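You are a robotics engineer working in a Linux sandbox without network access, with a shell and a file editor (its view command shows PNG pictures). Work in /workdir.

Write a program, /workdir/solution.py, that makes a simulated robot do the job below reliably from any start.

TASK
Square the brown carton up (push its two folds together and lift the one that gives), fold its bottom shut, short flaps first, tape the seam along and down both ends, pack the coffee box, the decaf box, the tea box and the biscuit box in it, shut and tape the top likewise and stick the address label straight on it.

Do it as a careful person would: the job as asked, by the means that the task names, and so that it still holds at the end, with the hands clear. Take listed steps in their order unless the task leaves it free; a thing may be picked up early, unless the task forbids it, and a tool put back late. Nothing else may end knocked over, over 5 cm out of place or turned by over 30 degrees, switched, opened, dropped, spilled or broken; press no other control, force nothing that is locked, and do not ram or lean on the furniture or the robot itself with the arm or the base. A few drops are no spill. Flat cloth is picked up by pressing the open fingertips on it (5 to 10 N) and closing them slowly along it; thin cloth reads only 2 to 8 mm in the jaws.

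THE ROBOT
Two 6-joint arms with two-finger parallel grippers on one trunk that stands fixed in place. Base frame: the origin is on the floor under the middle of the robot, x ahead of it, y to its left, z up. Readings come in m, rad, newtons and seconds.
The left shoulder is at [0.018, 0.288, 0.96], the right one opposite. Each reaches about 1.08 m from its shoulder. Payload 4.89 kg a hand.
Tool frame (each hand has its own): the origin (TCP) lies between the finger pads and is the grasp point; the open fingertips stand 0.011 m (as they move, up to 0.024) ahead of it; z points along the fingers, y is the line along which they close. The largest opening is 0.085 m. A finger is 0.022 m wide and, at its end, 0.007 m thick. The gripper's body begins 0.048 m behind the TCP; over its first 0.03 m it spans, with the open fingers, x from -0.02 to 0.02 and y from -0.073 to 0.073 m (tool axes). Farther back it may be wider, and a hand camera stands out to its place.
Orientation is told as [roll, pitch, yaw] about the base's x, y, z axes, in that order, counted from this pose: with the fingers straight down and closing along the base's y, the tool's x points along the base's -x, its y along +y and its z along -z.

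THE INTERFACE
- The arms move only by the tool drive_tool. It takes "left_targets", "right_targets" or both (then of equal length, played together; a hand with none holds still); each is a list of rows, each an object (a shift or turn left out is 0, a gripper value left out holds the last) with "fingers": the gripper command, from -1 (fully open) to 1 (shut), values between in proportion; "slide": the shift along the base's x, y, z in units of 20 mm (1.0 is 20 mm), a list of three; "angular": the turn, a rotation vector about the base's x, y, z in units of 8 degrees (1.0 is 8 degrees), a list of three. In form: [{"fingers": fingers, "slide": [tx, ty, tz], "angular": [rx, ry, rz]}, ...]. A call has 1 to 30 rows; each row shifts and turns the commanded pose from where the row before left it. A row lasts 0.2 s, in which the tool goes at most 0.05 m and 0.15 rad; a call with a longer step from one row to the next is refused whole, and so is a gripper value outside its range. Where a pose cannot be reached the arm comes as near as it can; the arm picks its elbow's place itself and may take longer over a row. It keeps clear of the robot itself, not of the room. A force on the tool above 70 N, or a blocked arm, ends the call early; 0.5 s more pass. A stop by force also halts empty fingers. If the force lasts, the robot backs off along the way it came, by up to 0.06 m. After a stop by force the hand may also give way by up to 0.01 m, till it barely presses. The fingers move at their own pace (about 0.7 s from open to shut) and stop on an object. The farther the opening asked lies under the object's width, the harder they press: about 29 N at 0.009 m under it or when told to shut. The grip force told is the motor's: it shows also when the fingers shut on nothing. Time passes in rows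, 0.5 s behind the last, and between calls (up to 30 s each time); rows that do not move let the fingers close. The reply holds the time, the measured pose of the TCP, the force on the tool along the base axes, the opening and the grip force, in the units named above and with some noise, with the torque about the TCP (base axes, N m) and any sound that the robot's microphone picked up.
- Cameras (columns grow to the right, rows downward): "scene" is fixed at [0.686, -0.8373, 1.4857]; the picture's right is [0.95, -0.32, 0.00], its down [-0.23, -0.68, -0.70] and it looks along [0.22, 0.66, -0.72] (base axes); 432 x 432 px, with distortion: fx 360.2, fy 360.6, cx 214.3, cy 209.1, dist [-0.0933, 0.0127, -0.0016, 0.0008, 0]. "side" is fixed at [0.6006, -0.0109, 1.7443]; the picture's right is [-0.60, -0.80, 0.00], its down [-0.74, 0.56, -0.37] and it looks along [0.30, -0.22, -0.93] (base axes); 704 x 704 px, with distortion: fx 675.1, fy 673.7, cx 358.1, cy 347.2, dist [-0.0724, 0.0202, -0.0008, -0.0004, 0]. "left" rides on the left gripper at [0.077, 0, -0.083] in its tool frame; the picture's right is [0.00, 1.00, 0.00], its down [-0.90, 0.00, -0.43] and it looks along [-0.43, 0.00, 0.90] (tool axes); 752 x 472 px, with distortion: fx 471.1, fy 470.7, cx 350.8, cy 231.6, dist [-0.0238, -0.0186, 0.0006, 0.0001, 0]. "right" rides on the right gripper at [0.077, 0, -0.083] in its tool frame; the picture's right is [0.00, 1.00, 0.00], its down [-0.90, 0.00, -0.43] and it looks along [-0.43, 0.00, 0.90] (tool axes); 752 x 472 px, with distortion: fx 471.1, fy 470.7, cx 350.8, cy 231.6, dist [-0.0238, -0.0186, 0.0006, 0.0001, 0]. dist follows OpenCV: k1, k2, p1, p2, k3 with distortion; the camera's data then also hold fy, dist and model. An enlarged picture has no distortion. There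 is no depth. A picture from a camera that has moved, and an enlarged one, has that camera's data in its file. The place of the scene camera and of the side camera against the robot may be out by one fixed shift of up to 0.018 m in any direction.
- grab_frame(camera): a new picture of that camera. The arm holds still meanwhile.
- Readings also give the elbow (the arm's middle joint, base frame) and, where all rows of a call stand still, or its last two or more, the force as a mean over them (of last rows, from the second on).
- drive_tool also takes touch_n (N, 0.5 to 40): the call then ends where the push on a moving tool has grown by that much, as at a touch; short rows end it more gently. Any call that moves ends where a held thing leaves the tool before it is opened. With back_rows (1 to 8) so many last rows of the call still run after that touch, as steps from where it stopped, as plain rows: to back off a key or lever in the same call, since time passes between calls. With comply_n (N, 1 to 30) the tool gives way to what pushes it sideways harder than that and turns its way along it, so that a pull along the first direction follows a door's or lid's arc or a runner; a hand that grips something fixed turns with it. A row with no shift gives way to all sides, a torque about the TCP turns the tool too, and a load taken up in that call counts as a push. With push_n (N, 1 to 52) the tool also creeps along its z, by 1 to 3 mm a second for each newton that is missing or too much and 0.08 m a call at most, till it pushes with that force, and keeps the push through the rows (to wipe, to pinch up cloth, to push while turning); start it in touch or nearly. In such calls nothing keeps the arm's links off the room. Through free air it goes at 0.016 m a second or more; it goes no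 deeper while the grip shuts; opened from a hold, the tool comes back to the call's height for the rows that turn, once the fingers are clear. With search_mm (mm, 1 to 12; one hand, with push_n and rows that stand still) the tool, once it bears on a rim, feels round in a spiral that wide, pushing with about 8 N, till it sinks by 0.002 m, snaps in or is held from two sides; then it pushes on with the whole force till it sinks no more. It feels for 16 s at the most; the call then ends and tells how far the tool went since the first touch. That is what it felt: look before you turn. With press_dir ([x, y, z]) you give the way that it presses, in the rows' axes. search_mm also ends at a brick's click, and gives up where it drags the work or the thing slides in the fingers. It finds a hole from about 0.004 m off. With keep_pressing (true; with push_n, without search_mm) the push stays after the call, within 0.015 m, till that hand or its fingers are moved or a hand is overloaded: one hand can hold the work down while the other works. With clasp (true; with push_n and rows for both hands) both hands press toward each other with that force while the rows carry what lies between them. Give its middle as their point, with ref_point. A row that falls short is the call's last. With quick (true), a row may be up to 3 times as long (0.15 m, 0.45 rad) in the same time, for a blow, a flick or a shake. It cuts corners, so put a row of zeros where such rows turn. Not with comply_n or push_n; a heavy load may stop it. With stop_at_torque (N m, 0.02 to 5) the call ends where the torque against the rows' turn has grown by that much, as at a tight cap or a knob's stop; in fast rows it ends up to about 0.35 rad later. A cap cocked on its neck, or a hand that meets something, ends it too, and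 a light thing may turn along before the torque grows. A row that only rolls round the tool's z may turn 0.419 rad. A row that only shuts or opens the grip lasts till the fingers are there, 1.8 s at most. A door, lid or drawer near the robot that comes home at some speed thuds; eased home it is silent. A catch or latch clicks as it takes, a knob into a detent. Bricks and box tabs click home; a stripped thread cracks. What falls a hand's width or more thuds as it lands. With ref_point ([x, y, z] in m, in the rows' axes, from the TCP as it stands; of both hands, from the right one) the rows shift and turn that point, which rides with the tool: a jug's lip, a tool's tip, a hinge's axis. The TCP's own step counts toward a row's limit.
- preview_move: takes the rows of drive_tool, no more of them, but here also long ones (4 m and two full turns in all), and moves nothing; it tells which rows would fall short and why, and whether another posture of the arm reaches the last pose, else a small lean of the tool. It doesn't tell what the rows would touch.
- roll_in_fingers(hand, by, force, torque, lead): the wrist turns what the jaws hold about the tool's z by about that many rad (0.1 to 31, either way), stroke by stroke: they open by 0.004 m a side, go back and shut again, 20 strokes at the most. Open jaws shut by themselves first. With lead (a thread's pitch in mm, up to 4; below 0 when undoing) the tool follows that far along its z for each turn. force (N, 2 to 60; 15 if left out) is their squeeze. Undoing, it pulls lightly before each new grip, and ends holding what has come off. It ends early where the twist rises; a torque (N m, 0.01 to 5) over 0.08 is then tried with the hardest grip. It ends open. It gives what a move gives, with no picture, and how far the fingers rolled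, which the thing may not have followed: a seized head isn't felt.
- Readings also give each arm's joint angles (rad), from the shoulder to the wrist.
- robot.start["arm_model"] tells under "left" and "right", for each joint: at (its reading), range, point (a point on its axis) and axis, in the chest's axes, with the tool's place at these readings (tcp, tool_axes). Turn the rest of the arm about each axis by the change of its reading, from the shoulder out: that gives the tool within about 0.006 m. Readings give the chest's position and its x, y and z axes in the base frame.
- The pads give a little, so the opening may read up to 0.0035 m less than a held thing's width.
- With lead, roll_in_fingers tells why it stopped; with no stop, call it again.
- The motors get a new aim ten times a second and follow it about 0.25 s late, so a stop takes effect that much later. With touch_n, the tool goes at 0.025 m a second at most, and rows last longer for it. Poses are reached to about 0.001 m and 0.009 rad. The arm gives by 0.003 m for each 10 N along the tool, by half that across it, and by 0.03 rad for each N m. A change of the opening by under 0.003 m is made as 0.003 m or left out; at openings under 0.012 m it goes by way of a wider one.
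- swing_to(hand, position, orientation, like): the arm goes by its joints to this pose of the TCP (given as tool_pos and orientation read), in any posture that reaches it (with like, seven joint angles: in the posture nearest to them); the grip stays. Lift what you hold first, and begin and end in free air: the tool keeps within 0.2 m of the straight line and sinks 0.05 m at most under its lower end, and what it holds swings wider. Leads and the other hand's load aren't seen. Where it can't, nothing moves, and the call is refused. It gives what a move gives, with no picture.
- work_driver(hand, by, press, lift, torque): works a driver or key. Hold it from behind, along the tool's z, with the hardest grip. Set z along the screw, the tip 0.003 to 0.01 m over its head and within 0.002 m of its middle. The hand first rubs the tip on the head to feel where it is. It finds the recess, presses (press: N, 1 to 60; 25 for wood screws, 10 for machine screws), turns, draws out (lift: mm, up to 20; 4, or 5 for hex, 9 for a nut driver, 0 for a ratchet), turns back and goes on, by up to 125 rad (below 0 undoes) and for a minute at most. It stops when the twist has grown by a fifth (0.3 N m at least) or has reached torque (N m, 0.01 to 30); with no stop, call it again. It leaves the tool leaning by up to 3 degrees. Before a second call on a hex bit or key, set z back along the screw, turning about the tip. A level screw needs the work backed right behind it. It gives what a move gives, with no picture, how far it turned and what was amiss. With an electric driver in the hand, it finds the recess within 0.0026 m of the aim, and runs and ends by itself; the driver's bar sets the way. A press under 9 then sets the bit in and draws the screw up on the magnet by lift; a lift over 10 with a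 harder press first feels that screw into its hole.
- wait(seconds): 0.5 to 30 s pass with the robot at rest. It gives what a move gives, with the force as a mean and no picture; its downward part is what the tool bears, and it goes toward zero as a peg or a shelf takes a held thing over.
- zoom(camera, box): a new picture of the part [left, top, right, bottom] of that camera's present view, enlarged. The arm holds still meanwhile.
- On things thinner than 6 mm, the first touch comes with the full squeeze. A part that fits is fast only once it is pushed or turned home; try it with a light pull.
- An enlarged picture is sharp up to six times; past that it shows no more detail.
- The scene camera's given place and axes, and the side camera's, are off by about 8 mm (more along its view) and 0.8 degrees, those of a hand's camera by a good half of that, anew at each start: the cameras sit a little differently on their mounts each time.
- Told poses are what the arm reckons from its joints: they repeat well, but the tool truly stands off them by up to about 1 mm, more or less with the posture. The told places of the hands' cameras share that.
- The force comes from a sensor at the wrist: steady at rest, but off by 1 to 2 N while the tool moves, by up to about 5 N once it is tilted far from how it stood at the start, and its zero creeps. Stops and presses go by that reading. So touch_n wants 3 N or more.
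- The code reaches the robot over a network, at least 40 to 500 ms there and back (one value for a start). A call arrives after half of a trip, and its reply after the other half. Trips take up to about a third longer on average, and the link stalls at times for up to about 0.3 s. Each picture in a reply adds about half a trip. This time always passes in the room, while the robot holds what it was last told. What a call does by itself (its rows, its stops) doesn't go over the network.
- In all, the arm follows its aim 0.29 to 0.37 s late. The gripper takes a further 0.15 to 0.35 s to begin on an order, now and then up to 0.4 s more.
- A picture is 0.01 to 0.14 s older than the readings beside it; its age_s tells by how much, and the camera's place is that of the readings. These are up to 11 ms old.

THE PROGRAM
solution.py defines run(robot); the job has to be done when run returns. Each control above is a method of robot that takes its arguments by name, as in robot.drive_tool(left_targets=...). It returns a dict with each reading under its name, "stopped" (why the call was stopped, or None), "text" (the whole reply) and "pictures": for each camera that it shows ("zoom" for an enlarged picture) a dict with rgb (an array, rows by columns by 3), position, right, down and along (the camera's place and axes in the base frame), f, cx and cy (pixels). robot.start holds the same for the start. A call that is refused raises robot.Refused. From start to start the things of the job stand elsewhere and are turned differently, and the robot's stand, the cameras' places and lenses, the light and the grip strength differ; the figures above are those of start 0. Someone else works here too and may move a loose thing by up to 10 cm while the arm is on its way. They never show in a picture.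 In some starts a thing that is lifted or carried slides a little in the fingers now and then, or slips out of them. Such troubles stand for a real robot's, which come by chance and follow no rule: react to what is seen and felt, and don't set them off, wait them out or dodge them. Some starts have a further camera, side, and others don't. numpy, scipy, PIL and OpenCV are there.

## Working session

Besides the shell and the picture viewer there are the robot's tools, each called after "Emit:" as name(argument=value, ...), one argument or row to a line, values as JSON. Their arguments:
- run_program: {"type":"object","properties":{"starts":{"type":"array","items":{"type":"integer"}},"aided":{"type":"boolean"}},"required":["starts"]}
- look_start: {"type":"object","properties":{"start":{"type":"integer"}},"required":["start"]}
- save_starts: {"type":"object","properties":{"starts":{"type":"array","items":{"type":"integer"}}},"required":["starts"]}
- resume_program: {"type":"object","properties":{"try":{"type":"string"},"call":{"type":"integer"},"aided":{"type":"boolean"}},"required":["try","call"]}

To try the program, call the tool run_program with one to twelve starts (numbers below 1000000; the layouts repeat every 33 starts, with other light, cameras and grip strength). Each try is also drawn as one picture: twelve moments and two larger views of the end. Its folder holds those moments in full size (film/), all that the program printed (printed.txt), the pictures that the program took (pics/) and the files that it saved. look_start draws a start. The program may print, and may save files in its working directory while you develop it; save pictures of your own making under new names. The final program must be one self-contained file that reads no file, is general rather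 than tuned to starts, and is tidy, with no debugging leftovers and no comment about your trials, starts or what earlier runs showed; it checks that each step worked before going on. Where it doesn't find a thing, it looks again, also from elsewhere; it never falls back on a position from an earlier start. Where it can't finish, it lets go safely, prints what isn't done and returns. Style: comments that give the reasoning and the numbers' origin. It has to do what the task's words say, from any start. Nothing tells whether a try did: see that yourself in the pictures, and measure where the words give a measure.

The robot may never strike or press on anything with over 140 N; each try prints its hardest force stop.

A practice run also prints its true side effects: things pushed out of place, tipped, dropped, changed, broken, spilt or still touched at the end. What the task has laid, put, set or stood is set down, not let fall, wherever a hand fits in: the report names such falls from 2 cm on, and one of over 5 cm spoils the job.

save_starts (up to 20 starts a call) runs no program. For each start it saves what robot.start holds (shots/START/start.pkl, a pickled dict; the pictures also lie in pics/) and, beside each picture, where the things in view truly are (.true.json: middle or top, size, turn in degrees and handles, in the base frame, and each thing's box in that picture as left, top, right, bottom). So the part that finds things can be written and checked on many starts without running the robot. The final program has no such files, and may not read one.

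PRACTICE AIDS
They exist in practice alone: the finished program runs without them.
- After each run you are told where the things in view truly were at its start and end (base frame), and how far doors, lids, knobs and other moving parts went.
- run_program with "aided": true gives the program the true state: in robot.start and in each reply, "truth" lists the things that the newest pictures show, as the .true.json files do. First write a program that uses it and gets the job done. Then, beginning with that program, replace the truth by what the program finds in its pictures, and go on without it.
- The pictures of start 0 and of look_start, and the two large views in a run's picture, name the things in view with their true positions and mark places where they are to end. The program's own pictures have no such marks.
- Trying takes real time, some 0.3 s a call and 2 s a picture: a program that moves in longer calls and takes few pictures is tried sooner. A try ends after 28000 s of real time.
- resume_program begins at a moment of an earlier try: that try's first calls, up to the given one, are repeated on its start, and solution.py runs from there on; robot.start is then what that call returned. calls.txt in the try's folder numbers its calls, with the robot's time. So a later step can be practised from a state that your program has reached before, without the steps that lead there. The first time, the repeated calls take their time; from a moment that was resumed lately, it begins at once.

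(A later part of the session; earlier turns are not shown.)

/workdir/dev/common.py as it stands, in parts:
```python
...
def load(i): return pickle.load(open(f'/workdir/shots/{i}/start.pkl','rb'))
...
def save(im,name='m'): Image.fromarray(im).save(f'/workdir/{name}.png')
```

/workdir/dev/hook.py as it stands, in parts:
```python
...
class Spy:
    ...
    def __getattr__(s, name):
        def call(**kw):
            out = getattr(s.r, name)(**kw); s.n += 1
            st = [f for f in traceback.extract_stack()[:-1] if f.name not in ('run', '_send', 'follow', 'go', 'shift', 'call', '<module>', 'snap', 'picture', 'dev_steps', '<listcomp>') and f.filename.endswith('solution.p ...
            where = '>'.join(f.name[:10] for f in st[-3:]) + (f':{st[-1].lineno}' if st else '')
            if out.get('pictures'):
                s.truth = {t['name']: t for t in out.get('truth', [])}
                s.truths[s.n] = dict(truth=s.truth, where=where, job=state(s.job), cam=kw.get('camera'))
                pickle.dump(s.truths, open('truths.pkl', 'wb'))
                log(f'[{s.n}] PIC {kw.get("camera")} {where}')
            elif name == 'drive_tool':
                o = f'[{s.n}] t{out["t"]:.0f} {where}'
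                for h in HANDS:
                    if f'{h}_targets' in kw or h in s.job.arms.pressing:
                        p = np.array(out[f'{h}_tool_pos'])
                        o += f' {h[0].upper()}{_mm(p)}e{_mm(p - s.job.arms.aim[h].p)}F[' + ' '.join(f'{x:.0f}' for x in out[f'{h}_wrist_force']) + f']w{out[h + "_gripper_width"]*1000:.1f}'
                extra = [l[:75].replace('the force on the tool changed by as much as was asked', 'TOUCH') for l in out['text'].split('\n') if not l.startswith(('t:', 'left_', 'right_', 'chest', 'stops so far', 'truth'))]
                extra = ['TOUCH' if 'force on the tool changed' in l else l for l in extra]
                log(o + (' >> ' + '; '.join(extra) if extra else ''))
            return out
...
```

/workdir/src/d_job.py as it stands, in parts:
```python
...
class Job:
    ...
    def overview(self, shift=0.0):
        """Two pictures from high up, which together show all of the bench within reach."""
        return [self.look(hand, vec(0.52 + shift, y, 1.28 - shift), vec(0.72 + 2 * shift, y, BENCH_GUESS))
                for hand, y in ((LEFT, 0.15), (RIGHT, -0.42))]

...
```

```bash
cd /workdir; W=170 dev/l 70
```

```text
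/workdir/runs/038_start4/
[159] t386 lay_tape>press_on_t>bear:349 R[684 -102 1077]e[0 -2 -0]F[4 -2 -7]w22.1 >> right joints allow a turn about the tool's z of: [0.524, -5.411]
[160] t388 lay_tape>press_on_t>bear:349 R[684 -103 1074]e[-0 -2 -0]F[4 -2 -8]w22.1 >> right joints allow a turn about the tool's z of: [0.524, -5.411]
[161] t389 lay_tape>press_on_t>bear:349 R[684 -103 1070]e[0 -2 -0]F[5 -2 -7]w22.1 >> right joints allow a turn about the tool's z of: [0.524, -5.411]
[162] t391 lay_tape>press_on_t>bear:349 R[684 -102 1067]e[-0 -1 0]F[5 -2 -7]w22.1 >> right joints allow a turn about the tool's z of: [0.524, -5.411]
[163] t392 tape>lay_tape:1108 L[589 150 1230]e[0 -0 -0]F[-1 -0 -1]w85.1 R[684 -102 1067]e[-0 -1 0]F[4 -2 -7]w22.1 >> left joints allow a turn about the tool's z of: [3.14
[164] t399 tape>lay_tape>travel:565 L[737 -34 1008]e[0 0 -0]F[-1 -2 1]w0.0 R[684 -102 1067]e[-0 -1 -0]F[5 -2 -8]w22.1 >> left joints allow a turn about the tool's z of: [
[165] t401 tape>lay_tape>travel:565 L[756 -50 979]e[0 -0 -1]F[-1 -2 1]w0.0 R[684 -102 1067]e[-0 -1 -0]F[4 -2 -8]w22.1 >> left joints allow a turn about the tool's z of: [
[166] t404 tape>lay_tape>bear:349 L[756 -49 931]e[-0 1 0]F[0 -2 4]w0.0 R[684 -102 1067]e[-1 -1 -0]F[4 -2 -8]w22.1 >> left joints allow a turn about the tool's z of: [0.52
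[167] t406 tape>lay_tape>bear:349 L[756 -49 925]e[-0 0 1]F[-0 -1 4]w0.0 R[684 -102 1067]e[-1 -1 -0]F[4 -2 -8]w22.1 >> left joints allow a turn about the tool's z of: [0.5
[168] t407 tape>lay_tape>bear:349 L[756 -49 919]e[0 0 0]F[-1 -1 2]w0.0 R[684 -102 1067]e[-1 -1 -0]F[4 -2 -8]w22.1 >> left joints allow a turn about the tool's z of: [0.52
[169] t409 tape>lay_tape>bear:349 L[756 -50 913]e[1 0 1]F[-1 -2 2]w0.0 R[684 -102 1067]e[-1 -1 -0]F[4 -2 -8]w22.1 >> left joints allow a turn about the tool's z of: [0.52
[170] t411 tape>lay_tape>bear:349 L[756 -49 907]e[0 0 0]F[-1 -2 1]w0.0 R[684 -102 1067]e[-1 -1 -0]F[4 -1 -8]w22.1 >> left joints allow a turn about the tool's z of: [0.52
[171] t413 tape>lay_tape>drive:1088 L[756 -49 907]e[0 0 0]F[-1 -2 1]w0.0 R[662 -39 1054]e[-0 -1 -0]F[5 -3 -7]w22.1 >> right joints allow a turn about the tool's z of: [0.
[172] t415 lay_tape>press_on_t>bear:349 L[756 -49 907]e[0 0 0]F[-1 -2 1]w0.0 R[662 -39 1054]e[-0 -1 -0]F[5 -2 -7]w22.1 >> right joints allow a turn about the tool's z of:
[173] t417 lay_tape>press_on_t>bear:349 L[756 -49 907]e[0 0 0]F[-1 -2 2]w0.0 R[663 -39 1050]e[0 -1 -0]F[5 -3 -6]w22.1 >> right joints allow a turn about the tool's z of: 
[174] t418 lay_tape>press_on_t>bear:349 L[756 -49 907]e[0 0 0]F[-1 -2 1]w0.0 R[663 -40 1048]e[0 -2 -0]F[5 -3 -6]w22.1 >> right joints allow a turn about the tool's z of: 
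[175] t420 lay_tape>press_on_t>bear:349 L[756 -49 907]e[0 0 0]F[-1 -2 2]w0.0 R[662 -40 1046]e[-0 -1 -0]F[5 -2 -5]w22.1 >> right joints allow a turn about the tool's z of:
[176] t421 lay_tape>press_on_t>bear:349 L[756 -49 907]e[0 0 0]F[-1 -2 2]w0.0 R[662 -40 1043]e[0 -2 -0]F[5 -3 -4]w22.1 >> right joints allow a turn about the tool's z of: 
[177] t423 tape>lay_tape>drive:1088 L[756 -49 907]e[0 1 0]F[-1 -2 2]w0.0 R[650 -4 1043]e[-0 -1 -1]F[5 -3 -7]w22.1 >> right joints allow a turn about the tool's z of: [0.6
[178] t425 lay_tape>press_on_t>bear:349 L[756 -49 907]e[0 1 0]F[-1 -2 2]w0.0 R[650 -4 1043]e[-0 -1 -0]F[5 -3 -7]w22.1 >> right joints allow a turn about the tool's z of: 
[179] t426 lay_tape>press_on_t>bear:349 L[756 -49 907]e[0 0 0]F[-1 -2 1]w0.0 R[650 -4 1040]e[-0 -1 -0]F[4 -3 -4]w22.1 >> right joints allow a turn about the tool's z of: 
[180] t428 lay_tape>press_on_t>bear:349 L[756 -49 907]e[0 0 0]F[-1 -2 1]w0.0 R[650 -4 1038]e[0 -1 -0]F[5 -3 -4]w22.1 >> right joints allow a turn about the tool's z of: [
[181] t430 lay_tape>press_on_t>bear:349 L[756 -49 907]e[0 0 0]F[-1 -2 1]w0.0 R[651 -4 1037]e[0 -1 0]F[5 -3 -4]w22.1 >> right joints allow a turn about the tool's z of: [0
[182] t431 lay_tape>press_on_t>bear:349 L[756 -49 907]e[0 0 0]F[-1 -1 2]w0.0 R[650 -4 1035]e[-0 -1 -0]F[5 -2 -5]w22.1 >> right joints allow a turn about the tool's z of: 
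[183] t433 tape>lay_tape>drive:1088 L[756 -49 907]e[0 0 0]F[-1 -2 1]w0.0 R[637 34 1034]e[-0 -1 -1]F[6 -3 -6]w22.1 >> right joints allow a turn about the tool's z of: [0.6
[184] t435 lay_tape>press_on_t>bear:349 L[756 -49 907]e[0 0 0]F[-1 -2 1]w0.0 R[637 34 1034]e[-1 -1 -1]F[5 -3 -6]w22.1 >> right joints allow a turn about the tool's z of: 
[185] t436 lay_tape>press_on_t>bear:349 L[756 -49 907]e[0 0 0]F[-1 -2 2]w0.0 R[637 34 1032]e[-0 -1 -0]F[5 -3 -4]w22.1 >> right joints allow a turn about the tool's z of: 
[186] t438 lay_tape>press_on_t>bear:349 L[756 -49 907]e[0 0 0]F[-1 -2 1]w0.0 R[637 34 1031]e[-0 -1 -0]F[5 -3 -4]w22.1 >> right joints allow a turn about the tool's z of: 
[187] t440 lay_tape>press_on_t>bear:349 L[756 -49 907]e[0 0 0]F[-1 -2 1]w0.0 R[637 34 1030]e[0 -1 0]F[5 -3 -3]w22.1 >> right joints allow a turn about the tool's z of: [0
[188] t441 lay_tape>press_on_t>bear:349 L[756 -49 907]e[0 0 0]F[-1 -1 2]w0.0 R[637 33 1029]e[-0 -1 0]F[6 -4 -2]w22.1 >> right joints allow a turn about the tool's z of: [
[189] t443 tape>lay_tape>drive:1088 L[756 -49 907]e[0 0 0]F[-1 -2 1]w0.0 R[632 47 1016]e[-0 -1 1]F[5 -3 -3]w22.1 >> right joints allow a turn about the tool's z of: [0.69
[190] t445 tape>lay_tape>bear:349 L[756 -49 907]e[0 0 0]F[-1 -2 1]w0.0 R[634 43 1011]e[0 -1 0]F[5 -1 -5]w22.1 >> right joints allow a turn about the tool's z of: [0.698, 
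[191] t446 tape>lay_tape>bear:349 L[756 -49 907]e[0 0 0]F[-1 -2 1]w0.0 R[636 38 1010]e[-0 -1 -0]F[4 -1 -5]w22.1 >> right joints allow a turn about the tool's z of: [0.698
[192] t448 tape>lay_tape>bear:349 L[756 -49 907]e[0 0 0]F[-1 -2 1]w0.0 R[637 34 1010]e[0 -1 -1]F[4 -1 -6]w22.1 >> right joints allow a turn about the tool's z of: [0.698,
[193] t450 tape>lay_tape>bear:349 L[756 -49 907]e[0 1 0]F[-1 -2 1]w0.0 R[639 30 1010]e[0 -1 -1]F[5 -1 -5]w22.1 >> right joints allow a turn about the tool's z of: [0.698,
[194] t451 tape>lay_tape>bear:349 L[756 -49 907]e[0 0 0]F[-1 -2 2]w0.0 R[640 26 1010]e[-0 -1 -1]F[4 -1 -5]w22.1 >> right joints allow a turn about the tool's z of: [0.698
[195] t454 tape>lay_tape>drive:1088 L[756 -49 907]e[0 1 1]F[-1 -2 1]w0.0 R[640 27 978]e[-1 0 8]F[7 1 18]w27.7 >> right joints allow a turn about the tool's z of: [0.698, 
[196] t460 tape>lay_tape>drive:1088 L[756 -49 907]e[1 0 0]F[-1 -2 1]w0.0 R[704 -156 1114]e[1 -1 -1]F[4 -1 -9]w22.1 >> right joints allow a turn about the tool's z of: [0.
[197] t461 tape>lay_tape:1122 L[756 -49 947]e[0 0 0]F[-1 -1 0]w0.0 >> left joints allow a turn about the tool's z of: [0.524, -5.411]
[198] t468 tape>put_gun_ba>travel:565 R[882 -471 1189]e[1 -1 -2]F[2 0 -6]w22.1 >> right joints allow a turn about the tool's z of: [2.094, -3.84]
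[199] t475 tape>put_gun_ba>travel:565 R[782 -644 1012]e[-0 -2 -2]F[-0 -1 -4]w22.1 >> right joints allow a turn about the tool's z of: [3.491, -2.618]
[200] t477 tape>put_gun_ba>travel:565 R[744 -623 842]e[0 -1 -1]F[1 -1 -3]w22.1 >> right joints allow a turn about the tool's z of: [3.491, -2.618]
[201] t479 put_gun_ba>set_down>feel:337 R[744 -623 785]e[0 -1 -1]F[0 -0 -4]w22.1 >> right joints allow a turn about the tool's z of: [3.491, -2.618]
[202] t480 put_gun_ba>set_down>feel:338 R[743 -623 774]e[-0 -1 19]F[0 -1 -3]w22.1 >> right joints allow a turn about the tool's z of: [3.491, -2.618]; TOUCH
[203] t482 put_gun_ba>set_down>grip:332 R[743 -623 774]e[0 -0 0]F[1 -0 0]w50.7 >> right joints allow a turn about the tool's z of: [3.491, -2.618]
[204] t484 tape>put_gun_ba:1063 R[744 -623 844]e[1 -0 1]F[0 -1 -0]w50.7 >> right joints allow a turn about the tool's z of: [3.491, -2.618]
[205] t489 see_carton>look>travel:565 L[597 8 1114]e[-1 0 -0]F[-1 0 0]w85.1 >> left joints allow a turn about the tool's z of: [2.443, -3.491]
[206] PIC left tape>see_carton>look:592
[207] t493 see_carton>look>travel:565 R[598 -320 1114]e[0 -0 0]F[0 -1 0]w85.1 >> right joints allow a turn about the tool's z of: [4.189, -1.92]
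[208] PIC right tape>see_carton>look:592
   carton guess (0.707 -0.156 19.0) -> ((0.382 0.039 -45.0), 'tube', array([ 0., 90.,  0.,  0.])) 
=== step 5 turn it over at call 208
[209] t496 clasp>travel>rest:573 R[480 -420 1150]e[0 -0 0]F[1 -1 0]w85.1 >> right joints allow a turn about the tool's z of: [3.316, -2.618]
Traceback (most recent call last):
  File "solution.py", line 1313, in run
    else: dev_steps(job, spy, DEV['first'], DEV['last'])
          ~~~~~~~~~^^^^^^^^^^^^^^^^^^^^^^^^^^^^^^^^^^^^^
  File "solution.py", line 1302, in dev_steps
    step()
    ~~~~^^
  File "solution.py", line 950, in turn_over
    self.clasp(itertools.product((-half, half), (-HALF_TUBE, HALF_SHUT)), self.spot, 90, Shape("lying"))
    ~~~~~~~~~~^^^^^^^^^^^^^^^^^^^^^^^^^^^^^^^^^^^^^^^^^^^^^^^^^^^^^^^^^^^^^^^^^^^^^^^^^^^^^^^^^^^^^^^^^^
  File "solution.py", line 935, in clasp
    self.travel(hand, pose)
    ~~~~~~~~~~~^^^^^^^^^^^^
  File "solution.py", line 568, in travel
    raise Trouble(f"no free way for the {hand} hand to {np.round(pose.p, 2)}")
sol.Trouble: no free way for the left hand to [0.5  0.18 0.89]
```

```bash
cd /workdir; sed -i "s/'stops so far', 'truth'))\]/'stops so far', 'truth', 'left joints', 'right joints'))]/" dev/hook.py; sed -E 's/ ?(>> )?(left|right) joints allow[^]]*\];?//g; s/\] t[0-9]+ /] /' runs/038_start4/log.txt > /tmp/l.txt; grep -v "look>travel\|PIC\|rest:" /tmp/l.txt | sed -n '10,175p' | sed -E 's/[a-z_]+>([a-z_]+>[a-z_]+)/\1/' | cut -c1-150
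```

```text
[16] survey>feel:337 L[690 -55 805]e[-0 -0 11]F[-6 3 24]w0.0
[17] survey>feel:338 L[690 -56 806]e[0 -1 76]F[-2 0 5]w0.0 TOUCH
[18] prepare>survey:613 L[689 -55 843]e[-1 0 -1]F[-0 -0 0]w0.0
   find flat (0.779 -0.291 15.0)
   find gun (0.703 -0.621 -2.0)
   find label (0.987 -0.008 10.0)
   find coffee (0.688 -0.051 -176.0)
   find decaf (0.692 0.048 -159.0)
   find tea (0.833 0.017 64.0)
   find biscuit (0.955 0.156 -136.0)
=== step 1 square the carton at call 18
[20] take_box>travel:565 R[676 -52 930]e[-1 0 -0]F[0 -1 -0]w85.1
   find coffee (0.689 -0.051 -176.0)
[22] take_box>travel:565 R[677 -51 825]e[0 0 -0]F[0 -1 0]w75.9
[23] move_box>take_box:701 R[677 -52 780]e[0 0 0]F[-0 -0 0]w75.9
[24] take_box>grip:332 R[677 -52 780]e[0 0 0]F[-0 -0 0]w55.2
[25] move_box>take_box:709 R[677 -52 839]e[-0 0 -1]F[-0 -1 -1]w55.2
[26] move_box>travel:565 R[706 98 881]e[0 0 -1]F[-1 -1 -1]w55.2
[27] move_box>travel:565 R[702 140 829]e[-0 0 -0]F[0 -0 -0]w55.2
[28] set_down>feel:337 R[702 141 793]e[-0 1 -1]F[-0 -0 -0]w55.2
[29] set_down>feel:338 R[702 141 780]e[0 1 18]F[0 -0 0]w55.2 TOUCH
[30] set_down>grip:332 R[702 141 780]e[0 0 0]F[0 -0 0]w72.0
[31] clear>move_box:746 R[702 140 840]e[-0 -0 0]F[0 -0 -1]w72.0
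[32] take_box>travel:565 R[685 54 920]e[0 -1 -0]F[0 -0 0]w84.8
[33] take_box>travel:565 R[681 43 930]e[0 -1 0]F[0 0 0]w84.8
   find decaf (0.692 0.048 -159.0)
[35] take_box>travel:565 R[681 43 825]e[-0 -0 0]F[-0 -0 0]w75.9
[36] move_box>take_box:701 R[681 43 780]e[0 -1 -0]F[0 -0 1]w75.9
[37] take_box>grip:332 R[681 43 780]e[0 -1 0]F[0 -0 2]w55.7
[38] move_box>take_box:709 R[681 43 840]e[0 -1 -0]F[-0 -0 -1]w55.7
[39] move_box>travel:565 R[701 129 831]e[-0 -0 -0]F[-0 -1 -1]w55.7
[40] move_box>travel:565 R[702 140 830]e[0 -0 0]F[0 -1 -1]w55.7
[41] set_down>feel:337 R[703 140 800]e[1 -0 7]F[0 -1 11]w55.7
[42] set_down>feel:338 R[703 140 800]e[1 0 39]F[-0 0 2]w55.2 TOUCH
[43] set_down>grip:332 R[702 139 799]e[-0 -1 -1]F[0 -0 0]w72.0
[44] clear>move_box:746 R[702 140 860]e[-1 -1 -0]F[0 -1 -1]w72.0
   carton guess (0.779 -0.291 15.0) -> ((0.779 -0.291 15.0), 'flat', array([ 0., 90.,  0.,  0.])) kbf=0 ktf=0 kw=178 fbf=0 ftf=0 lbf=0 ltf=0 lw=2
[50] bring_flat>travel:565 L[738 -133 823]e[0 0 0]F[-0 -0 -0]w0.0
[51] bring_flat>travel:565 R[820 -450 822]e[-1 -1 -1]F[-0 -1 1]w0.0
[52] bring_flat>feel:337 L[738 -134 785]e[0 -0 0]F[-1 0 0]w0.0
[53] bring_flat>feel:338 L[738 -134 774]e[-0 -0 17]F[-0 -0 1]w0.0 TOUCH
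[54] bring_flat>feel:337 R[821 -449 785]e[-0 0 0]F[0 -1 1]w0.0
[55] bring_flat>feel:338 R[821 -449 777]e[0 0 20]F[0 -1 1]w0.0 TOUCH
[56] square>bring_flat:849 L[739 -134 773]e[1 0 5]F[-3 2 9]w0.0 R[821 -449 777]e[0 0 6]F[-2 0 12]w0.0
[57] square>bring_flat:850 L[666 -77 773]e[1 -2 5]F[2 -2 8]w0.0 R[760 -390 777]e[1 -2 6]F[4 -5 12]w0.0
[58] square>bring_flat:851 L[665 -76 828]e[-0 -1 0]F[-1 0 -0]w0.0 R[758 -388 831]e[-1 -0 -1]F[0 -0 0]w0.0
   carton guess (0.712 -0.232 17.0) -> ((0.714 -0.235 17.0), 'flat', array([ 0., 90.,  0.,  0.])) kbf=0 ktf=0 kw=178 fbf=0 ftf=0 lbf=0 ltf=0 lw=2
[63] open_flat>travel:565 L[654 -37 832]e[0 -0 -0]F[-1 -0 0]w50.1
[64] open_flat>travel:565 R[774 -434 832]e[-1 -0 -0]F[0 -1 1]w50.4
[65] open_flat>feel:337 L[654 -38 778]e[0 -1 0]F[-0 -1 0]w50.1
[66] open_flat>feel:338 L[654 -37 763]e[0 -0 21]F[-0 -0 1]w50.1 TOUCH
[67] open_flat>feel:337 R[775 -434 778]e[-0 0 -0]F[1 -0 2]w50.4
[68] open_flat>feel:338 R[775 -434 762]e[0 -0 20]F[0 -1 2]w50.4 TOUCH
[69] square>open_flat:881 L[654 -37 763]e[0 -0 0]F[-0 0 1]w50.1
[70] open_flat>feel:337 R[775 -434 767]e[-0 0 -0]F[1 -1 1]w50.4
[71] open_flat>feel:338 R[770 -418 768]e[5 -19 0]F[0 -2 0]w50.4 TOUCH
[72] square>open_flat:885 R[769 -416 768]e[1 -2 0]F[2 -7 2]w50.4
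[73] square>open_flat:886 R[768 -415 779]e[0 -3 -0]F[2 -8 1]w50.4
[74] square>open_flat:887 L[654 -36 763]e[-1 6 0]F[-5 17 2]w50.4 R[769 -415 781]e[2 -7 2]F[5 -18 2]w50.4
[75] square>open_flat:888 L[653 -35 763]e[-0 2 0]F[-2 5 1]w50.4 R[770 -414 784]e[1 -2 0]F[1 -7 1]w50.4
[76] square>open_flat:896 L[649 -27 764]e[-1 0 0]F[-0 -0 0]w50.1 R[724 -266 912]e[1 -1 5]F[-1 -3 11]w50.7
[77] square>open_flat:899 L[606 117 974]e[-1 1 0]F[-0 -1 0]w50.1
[78] square>open_flat:901 R[710 -220 901]e[-35 113 8]F[1 -1 1]w50.1 stopped in row 13 (right hand): the held thing left the tool; the commanded
[79] square>open_flat:901 R[745 -336 901]e[1 -3 7]F[2 -7 16]w51.5
[80] square>open_flat:902 R[752 -362 933]e[-1 1 -1]F[-0 -1 1]w50.1 stopped in row 2 (right hand): the held thing left the tool; the commanded 
[81] square>open_flat:902 R[753 -363 933]e[0 -0 -0]F[-0 -1 1]w50.1
   carton guess (0.699 -0.185 17.0) -> ((0.703 -0.201 17.0), 'tube', array([ 0. , 61.1,  0. ,  0. ])) kbf=0 ktf=0 kw=119 fbf=0 ftf=0 lbf=0 ltf=0 lw=61
=== step 2 stand it up at call 85
[86] clasp>travel:565 L[638 -31 836]e[-0 -0 -0]F[-2 -0 1]w0.0
[87] clasp>travel:565 R[744 -378 836]e[-0 -0 -0]F[3 -2 -1]w0.0
[88] stand_up>clasp:936 L[646 -55 817]e[0 -0 -0]F[-2 0 2]w0.0 R[736 -354 817]e[-0 -0 1]F[3 -3 -0]w0.0
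[89] stand_up>clasp:937 L[652 -72 818]e[-0 6 1]F[-6 16 4]w0.0 R[730 -336 818]e[0 -6 2]F[5 -17 2]w0.0
[90] stand_up>clasp:938 L[660 -29 880]e[1 3 2]F[-2 7 6]w0.0 R[738 -289 880]e[2 -5 2]F[3 -13 4]w0.0
[91] stand_up>clasp:939 L[643 20 898]e[1 -0 -0]F[-0 -2 1]w0.0 R[752 -336 898]e[0 -1 -0]F[-0 -2 2]w0.0
=== step 3 fold the bottom at call 91
   carton guess (0.690 -0.160 17.0) -> ((0.690 -0.160 18.0), 'standing', array([ 0.126, 80.4  ,  0.55 , -0.2  ])) kbf=-0 ktf=0 kw=100 fbf=0 ftf=1 lbf=
[96] fold_short>travel:565 L[639 -4 991]e[0 -1 1]F[-1 -1 1]w40.3
[97] fold_short>travel:565 R[741 -316 990]e[0 -0 -0]F[-0 -2 2]w40.0
[98] shut>fold_short:968 L[670 -99 908]e[0 -1 3]F[-1 -0 5]w40.3 R[710 -222 907]e[0 -0 2]F[-0 -0 4]w40.0
[99] shut>fold_short:968 L[671 -103 943]e[-0 0 0]F[-1 -0 1]w40.3 R[708 -217 944]e[0 -1 1]F[0 -2 1]w40.0
[100] shut>fold_short:970 L[660 -67 942]e[0 0 2]F[-1 -2 3]w40.3 R[708 -216 944]e[0 -0 1]F[-0 -1 2]w40.0
[101] shut>fold_short:972 L[660 -67 942]e[0 0 2]F[-1 -2 4]w40.3 R[716 -240 1034]e[0 -1 -0]F[0 -2 1]w40.0
[102] fold_short>travel:565 L[660 -67 942]e[0 0 1]F[-1 -1 4]w40.3 R[725 -210 1073]e[0 0 0]F[0 -2 1]w85.1
[103] fold_short>travel:565 L[660 -67 942]e[0 0 1]F[-1 -2 4]w40.3 R[737 -174 1076]e[0 -0 -0]F[0 -1 0]w85.1
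[104] fold_short>travel:565 L[660 -67 942]e[0 0 1]F[-1 -1 4]w40.3 R[738 -170 1028]e[0 0 0]F[0 -0 0]w85.1
[105] shut>fold_short:983 L[660 -67 941]e[0 0 0]F[-1 -1 1]w40.3 R[730 -147 926]e[1 -0 2]F[1 -2 3]w85.1
[106] shut>fold_short:986 L[646 -25 995]e[0 -0 1]F[-1 -1 1]w40.3 R[730 -147 926]e[0 -0 1]F[1 -2 3]w85.1
[107] fold_long_>travel:565 L[594 -118 1039]e[7 6 -5]F[-0 0 0]w0.0 R[730 -147 926]e[0 -0 1]F[0 -1 3]w85.1 >> left hand out of reach, approached as far
[108] fold_long_>travel:565 L[588 -124 1044]e[1 0 -0]F[-1 0 -0]w0.0 R[730 -147 926]e[0 -0 1]F[0 -1 2]w85.1
[109] fold_long_>feel:337 L[587 -124 1026]e[0 0 1]F[-0 0 0]w0.0 R[730 -147 926]e[0 -0 1]F[0 -1 3]w85.1
[110] fold_long_>feel:338 L[587 -124 1016]e[0 0 18]F[-1 0 2]w0.0 R[730 -147 926]e[0 -0 1]F[1 -1 1]w85.1 TOUCH
[111] feel>_press_aga:360 R[730 -147 926]e[0 -0 1]F[1 -1 3]w85.1
[112] shut>fold_long_:1005 L[643 -106 950]e[1 1 3]F[1 0 6]w0.0 R[730 -147 925]e[0 -0 1]F[-1 -1 2]w85.1
[113] shut>fold_long_:1005 L[642 -107 944]e[1 1 3]F[-1 3 9]w0.0 R[730 -147 925]e[0 -0 1]F[0 -1 2]w85.1
[114] shut_botto>shut:1016 L[642 -107 944]e[1 1 3]F[-2 3 9]w0.0 R[730 -147 1034]e[0 -0 -0]F[0 -1 -1]w85.1
[115] shut_botto>shut:1017 L[614 -115 1043]e[-0 0 -0]F[-1 1 0]w0.0
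[116] fold_long_>travel:565 R[765 -160 1043]e[0 -0 -1]F[-0 -1 -0]w0.0
[117] fold_long_>travel:565 R[774 -164 1045]e[0 -0 -1]F[-0 -0 -0]w0.0
[118] fold_long_>feel:337 R[774 -164 1027]e[0 -0 -1]F[0 -0 1]w0.0
[119] fold_long_>feel:338 R[774 -164 1016]e[-0 -0 16]F[0 -0 1]w0.0 TOUCH
[120] shut>fold_long_:1005 R[713 -184 954]e[0 -0 2]F[-1 -0 4]w0.0
[121] shut>fold_long_:1005 R[714 -183 949]e[1 0 2]F[-1 -2 4]w0.0
[122] shut_botto>shut:1020 R[746 -173 1046]e[0 -0 -0]F[-0 -0 -1]w0.0
   carton guess (0.690 -0.160 18.0) -> ((0.706 -0.156 19.0), 'standing', array([ 0.126, 89.1  , 87.25 , 44.45 ])) kbf=44 ktf=2 kw=91 fbf=45 ftf=1 lbf=
[127] shut>travel:565 L[675 -69 1016]e[-1 -0 -0]F[-0 0 1]w64.1
[128] shut_botto>shut:1026 L[676 -69 942]e[0 -0 6]F[0 -2 11]w65.5
[129] shut>bear:349 L[676 -70 938]e[0 -1 8]F[-2 -1 16]w66.9
[130] shut>bear:349 L[676 -69 938]e[0 -1 12]F[-0 -1 23]w67.2
=== step 4 tape the bottom at call 130
   carton guess (0.706 -0.156 19.0) -> ((0.707 -0.156 19.0), 'standing', array([ 0.126, 89.1  , 90.   , 90.3  ])) kbf=90 ktf=2 kw=91 fbf=90 ftf=0 lbf=
[133] take_gun>travel:565 L[676 -69 938]e[0 -1 12]F[-1 -1 23]w67.2 R[743 -623 953]e[-0 -1 0]F[0 0 0]w84.8
   find gun None
   find gun (0.703 -0.621 -2.0)
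[139] take_gun>travel:565 R[743 -623 833]e[-0 -1 0]F[1 0 0]w50.1
[140] tape>take_gun:1047 R[744 -623 773]e[0 -1 1]F[1 -1 0]w50.1
[141] take_gun>grip:332 R[744 -623 773]e[0 -1 1]F[-0 -1 3]w22.1
[142] tape>take_gun:1054 R[743 -623 842]e[-0 -1 0]F[0 -0 -5]w22.1
[143] lay_tape>travel:565 R[837 -422 987]e[-0 -1 0]F[4 -2 -8]w22.1
[144] lay_tape>travel:565 R[758 -314 1067]e[0 -1 1]F[4 -2 -8]w22.1
[145] tape>lay_tape:1094 R[746 -281 1066]e[0 -1 0]F[4 -2 -8]w22.1
[146] lay_tape>bear:349 R[739 -259 1066]e[0 -1 0]F[4 -3 -8]w22.1
[147] lay_tape>bear:349 R[736 -254 1067]e[0 -1 1]F[4 -2 -9]w22.1
[148] lay_tape>bear:349 R[734 -247 1066]e[0 -1 0]F[5 -2 -8]w22.1
[149] lay_tape>bear:349 R[732 -242 1066]e[0 -1 1]F[5 -3 -8]w22.1
[150] lay_tape>bear:349 R[730 -236 1066]e[0 -1 0]F[5 -3 -8]w22.1
[151] lay_tape>drive:1088 R[709 -175 1114]e[0 -1 0]F[5 -2 -8]w22.1
[152] press_on_t>bear:349 R[704 -159 1109]e[0 -1 0]F[5 -2 -8]w22.1
[153] press_on_t>bear:349 R[704 -159 1105]e[0 -1 0]F[4 -2 -8]w22.1
[154] press_on_t>bear:349 R[704 -159 1102]e[0 -1 -0]F[4 -2 -7]w22.1
[155] press_on_t>bear:349 R[704 -159 1099]e[-0 -1 0]F[4 -2 -8]w22.1
[156] press_on_t>bear:349 R[704 -159 1095]e[0 -1 0]F[5 -2 -7]w22.1
[157] lay_tape>drive:1088 R[684 -102 1081]e[-0 -1 -0]F[5 -2 -8]w22.1
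[158] press_on_t>bear:349 R[684 -102 1081]e[-0 -1 -0]F[5 -3 -8]w22.1
[159] press_on_t>bear:349 R[684 -102 1077]e[0 -2 -0]F[4 -2 -7]w22.1
[160] press_on_t>bear:349 R[684 -103 1074]e[-0 -2 -0]F[4 -2 -8]w22.1
[161] press_on_t>bear:349 R[684 -103 1070]e[0 -2 -0]F[5 -2 -7]w22.1
[162] press_on_t>bear:349 R[684 -102 1067]e[-0 -1 0]F[5 -2 -7]w22.1
[163] tape>lay_tape:1108 L[589 150 1230]e[0 -0 -0]F[-1 -0 -1]w85.1 R[684 -102 1067]e[-0 -1 0]F[4 -2 -7]w22.1
[164] lay_tape>travel:565 L[737 -34 1008]e[0 0 -0]F[-1 -2 1]w0.0 R[684 -102 1067]e[-0 -1 -0]F[5 -2 -8]w22.1
[165] lay_tape>travel:565 L[756 -50 979]e[0 -0 -1]F[-1 -2 1]w0.0 R[684 -102 1067]e[-0 -1 -0]F[4 -2 -8]w22.1
[166] lay_tape>bear:349 L[756 -49 931]e[-0 1 0]F[0 -2 4]w0.0 R[684 -102 1067]e[-1 -1 -0]F[4 -2 -8]w22.1
[167] lay_tape>bear:349 L[756 -49 925]e[-0 0 1]F[-0 -1 4]w0.0 R[684 -102 1067]e[-1 -1 -0]F[4 -2 -8]w22.1
[168] lay_tape>bear:349 L[756 -49 919]e[0 0 0]F[-1 -1 2]w0.0 R[684 -102 1067]e[-1 -1 -0]F[4 -2 -8]w22.1
[169] lay_tape>bear:349 L[756 -50 913]e[1 0 1]F[-1 -2 2]w0.0 R[684 -102 1067]e[-1 -1 -0]F[4 -2 -8]w22.1
[170] lay_tape>bear:349 L[756 -49 907]e[0 0 0]F[-1 -2 1]w0.0 R[684 -102 1067]e[-1 -1 -0]F[4 -1 -8]w22.1
[171] lay_tape>drive:1088 L[756 -49 907]e[0 0 0]F[-1 -2 1]w0.0 R[662 -39 1054]e[-0 -1 -0]F[5 -3 -7]w22.1
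[172] press_on_t>bear:349 L[756 -49 907]e[0 0 0]F[-1 -2 1]w0.0 R[662 -39 1054]e[-0 -1 -0]F[5 -2 -7]w22.1
[173] press_on_t>bear:349 L[756 -49 907]e[0 0 0]F[-1 -2 2]w0.0 R[663 -39 1050]e[0 -1 -0]F[5 -3 -6]w22.1
[174] press_on_t>bear:349 L[756 -49 907]e[0 0 0]F[-1 -2 1]w0.0 R[663 -40 1048]e[0 -2 -0]F[5 -3 -6]w22.1
[175] press_on_t>bear:349 L[756 -49 907]e[0 0 0]F[-1 -2 2]w0.0 R[662 -40 1046]e[-0 -1 -0]F[5 -2 -5]w22.1
[176] press_on_t>bear:349 L[756 -49 907]e[0 0 0]F[-1 -2 2]w0.0 R[662 -40 1043]e[0 -2 -0]F[5 -3 -4]w22.1
[177] lay_tape>drive:1088 L[756 -49 907]e[0 1 0]F[-1 -2 2]w0.0 R[650 -4 1043]e[-0 -1 -1]F[5 -3 -7]w22.1
[178] press_on_t>bear:349 L[756 -49 907]e[0 1 0]F[-1 -2 2]w0.0 R[650 -4 1043]e[-0 -1 -0]F[5 -3 -7]w22.1
[179] press_on_t>bear:349 L[756 -49 907]e[0 0 0]F[-1 -2 1]w0.0 R[650 -4 1040]e[-0 -1 -0]F[4 -3 -4]w22.1
[180] press_on_t>bear:349 L[756 -49 907]e[0 0 0]F[-1 -2 1]w0.0 R[650 -4 1038]e[0 -1 -0]F[5 -3 -4]w22.1
[181] press_on_t>bear:349 L[756 -49 907]e[0 0 0]F[-1 -2 1]w0.0 R[651 -4 1037]e[0 -1 0]F[5 -3 -4]w22.1
[182] press_on_t>bear:349 L[756 -49 907]e[0 0 0]F[-1 -1 2]w0.0 R[650 -4 1035]e[-0 -1 -0]F[5 -2 -5]w22.1
[183] lay_tape>drive:1088 L[756 -49 907]e[0 0 0]F[-1 -2 1]w0.0 R[637 34 1034]e[-0 -1 -1]F[6 -3 -6]w22.1
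[184] press_on_t>bear:349 L[756 -49 907]e[0 0 0]F[-1 -2 1]w0.0 R[637 34 1034]e[-1 -1 -1]F[5 -3 -6]w22.1
[185] press_on_t>bear:349 L[756 -49 907]e[0 0 0]F[-1 -2 2]w0.0 R[637 34 1032]e[-0 -1 -0]F[5 -3 -4]w22.1
[186] press_on_t>bear:349 L[756 -49 907]e[0 0 0]F[-1 -2 1]w0.0 R[637 34 1031]e[-0 -1 -0]F[5 -3 -4]w22.1
[187] press_on_t>bear:349 L[756 -49 907]e[0 0 0]F[-1 -2 1]w0.0 R[637 34 1030]e[0 -1 0]F[5 -3 -3]w22.1
[188] press_on_t>bear:349 L[756 -49 907]e[0 0 0]F[-1 -1 2]w0.0 R[637 33 1029]e[-0 -1 0]F[6 -4 -2]w22.1
[189] lay_tape>drive:1088 L[756 -49 907]e[0 0 0]F[-1 -2 1]w0.0 R[632 47 1016]e[-0 -1 1]F[5 -3 -3]w22.1
[190] lay_tape>bear:349 L[756 -49 907]e[0 0 0]F[-1 -2 1]w0.0 R[634 43 1011]e[0 -1 0]F[5 -1 -5]w22.1
[191] lay_tape>bear:349 L[756 -49 907]e[0 0 0]F[-1 -2 1]w0.0 R[636 38 1010]e[-0 -1 -0]F[4 -1 -5]w22.1
```

View /workdir/runs/038_start4/film.png

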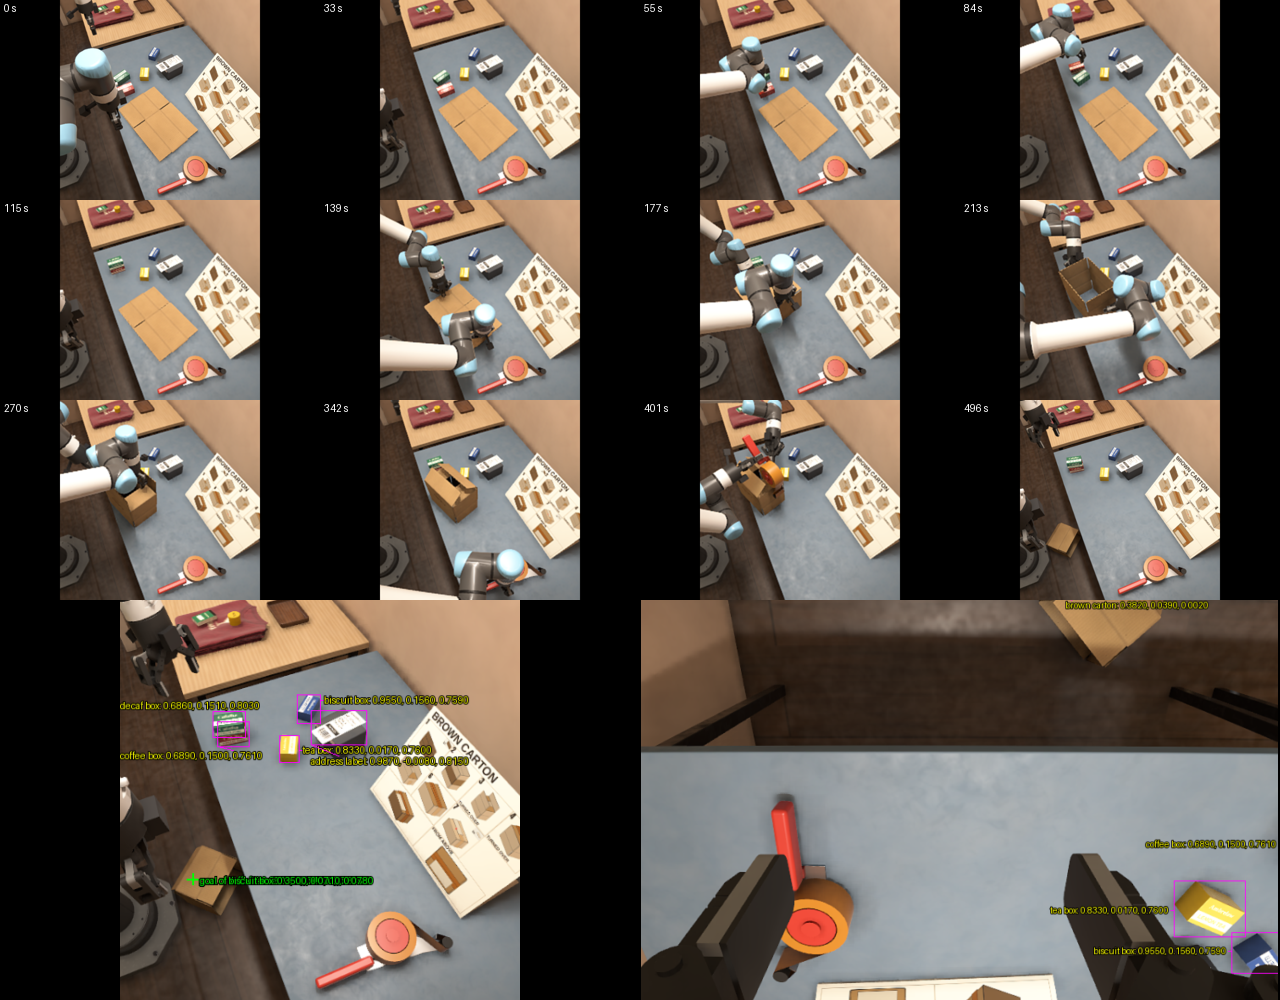

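```bash
cd /workdir; grep -n "out of reach" runs/038_start4/log.txt | cut -c120-400; grep -n "" runs/038_start4/calls.txt | sed -n '105,108p'; head -c 600 runs/038_start4/printed.txt; python3 dev/mont.py 038 3 440 1-21 | tail -1
```

```text
 >> left hand out of reach, approached as far as the arm can: row 24 (row 24: t; left joints allow a turn about the tool's z of: [0.524, -1.396]
105:105 261.4 s drive_tool
106:106 263.0 s drive_tool
107:107 268.6 s drive_tool
108:108 269.8 s drive_tool
/workdir/runs/038_start4 6
```

View /workdir/m.png

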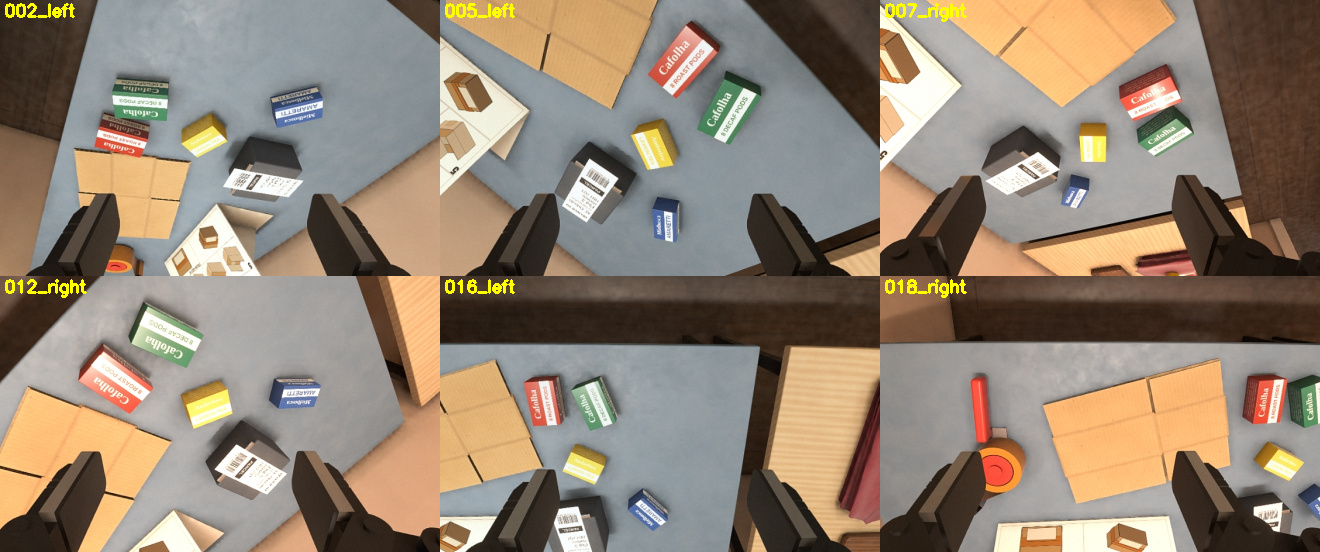

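```bash
cd /workdir
python3 - <<'E'
import sys; sys.path.insert(0,'dev')
from common import *
ims=[]
for i in list(range(0,36,3))+[66,67,100,1000]:
    s=load(i)
    for h in ('left','right'): 
        im=cv2.resize(s['pictures'][h]['rgb'],(235,148),interpolation=cv2.INTER_AREA); cv2.putText(im,str(i),(3,14),0,0.5,(255,255,0),1); ims.append(im)
ims+= [ims[0]*0]*(-len(ims)%6)
save(np.vstack([np.hstack(ims[k:k+6]) for k in range(0,len(ims),6)]))
E
```

```text
(no output)
```

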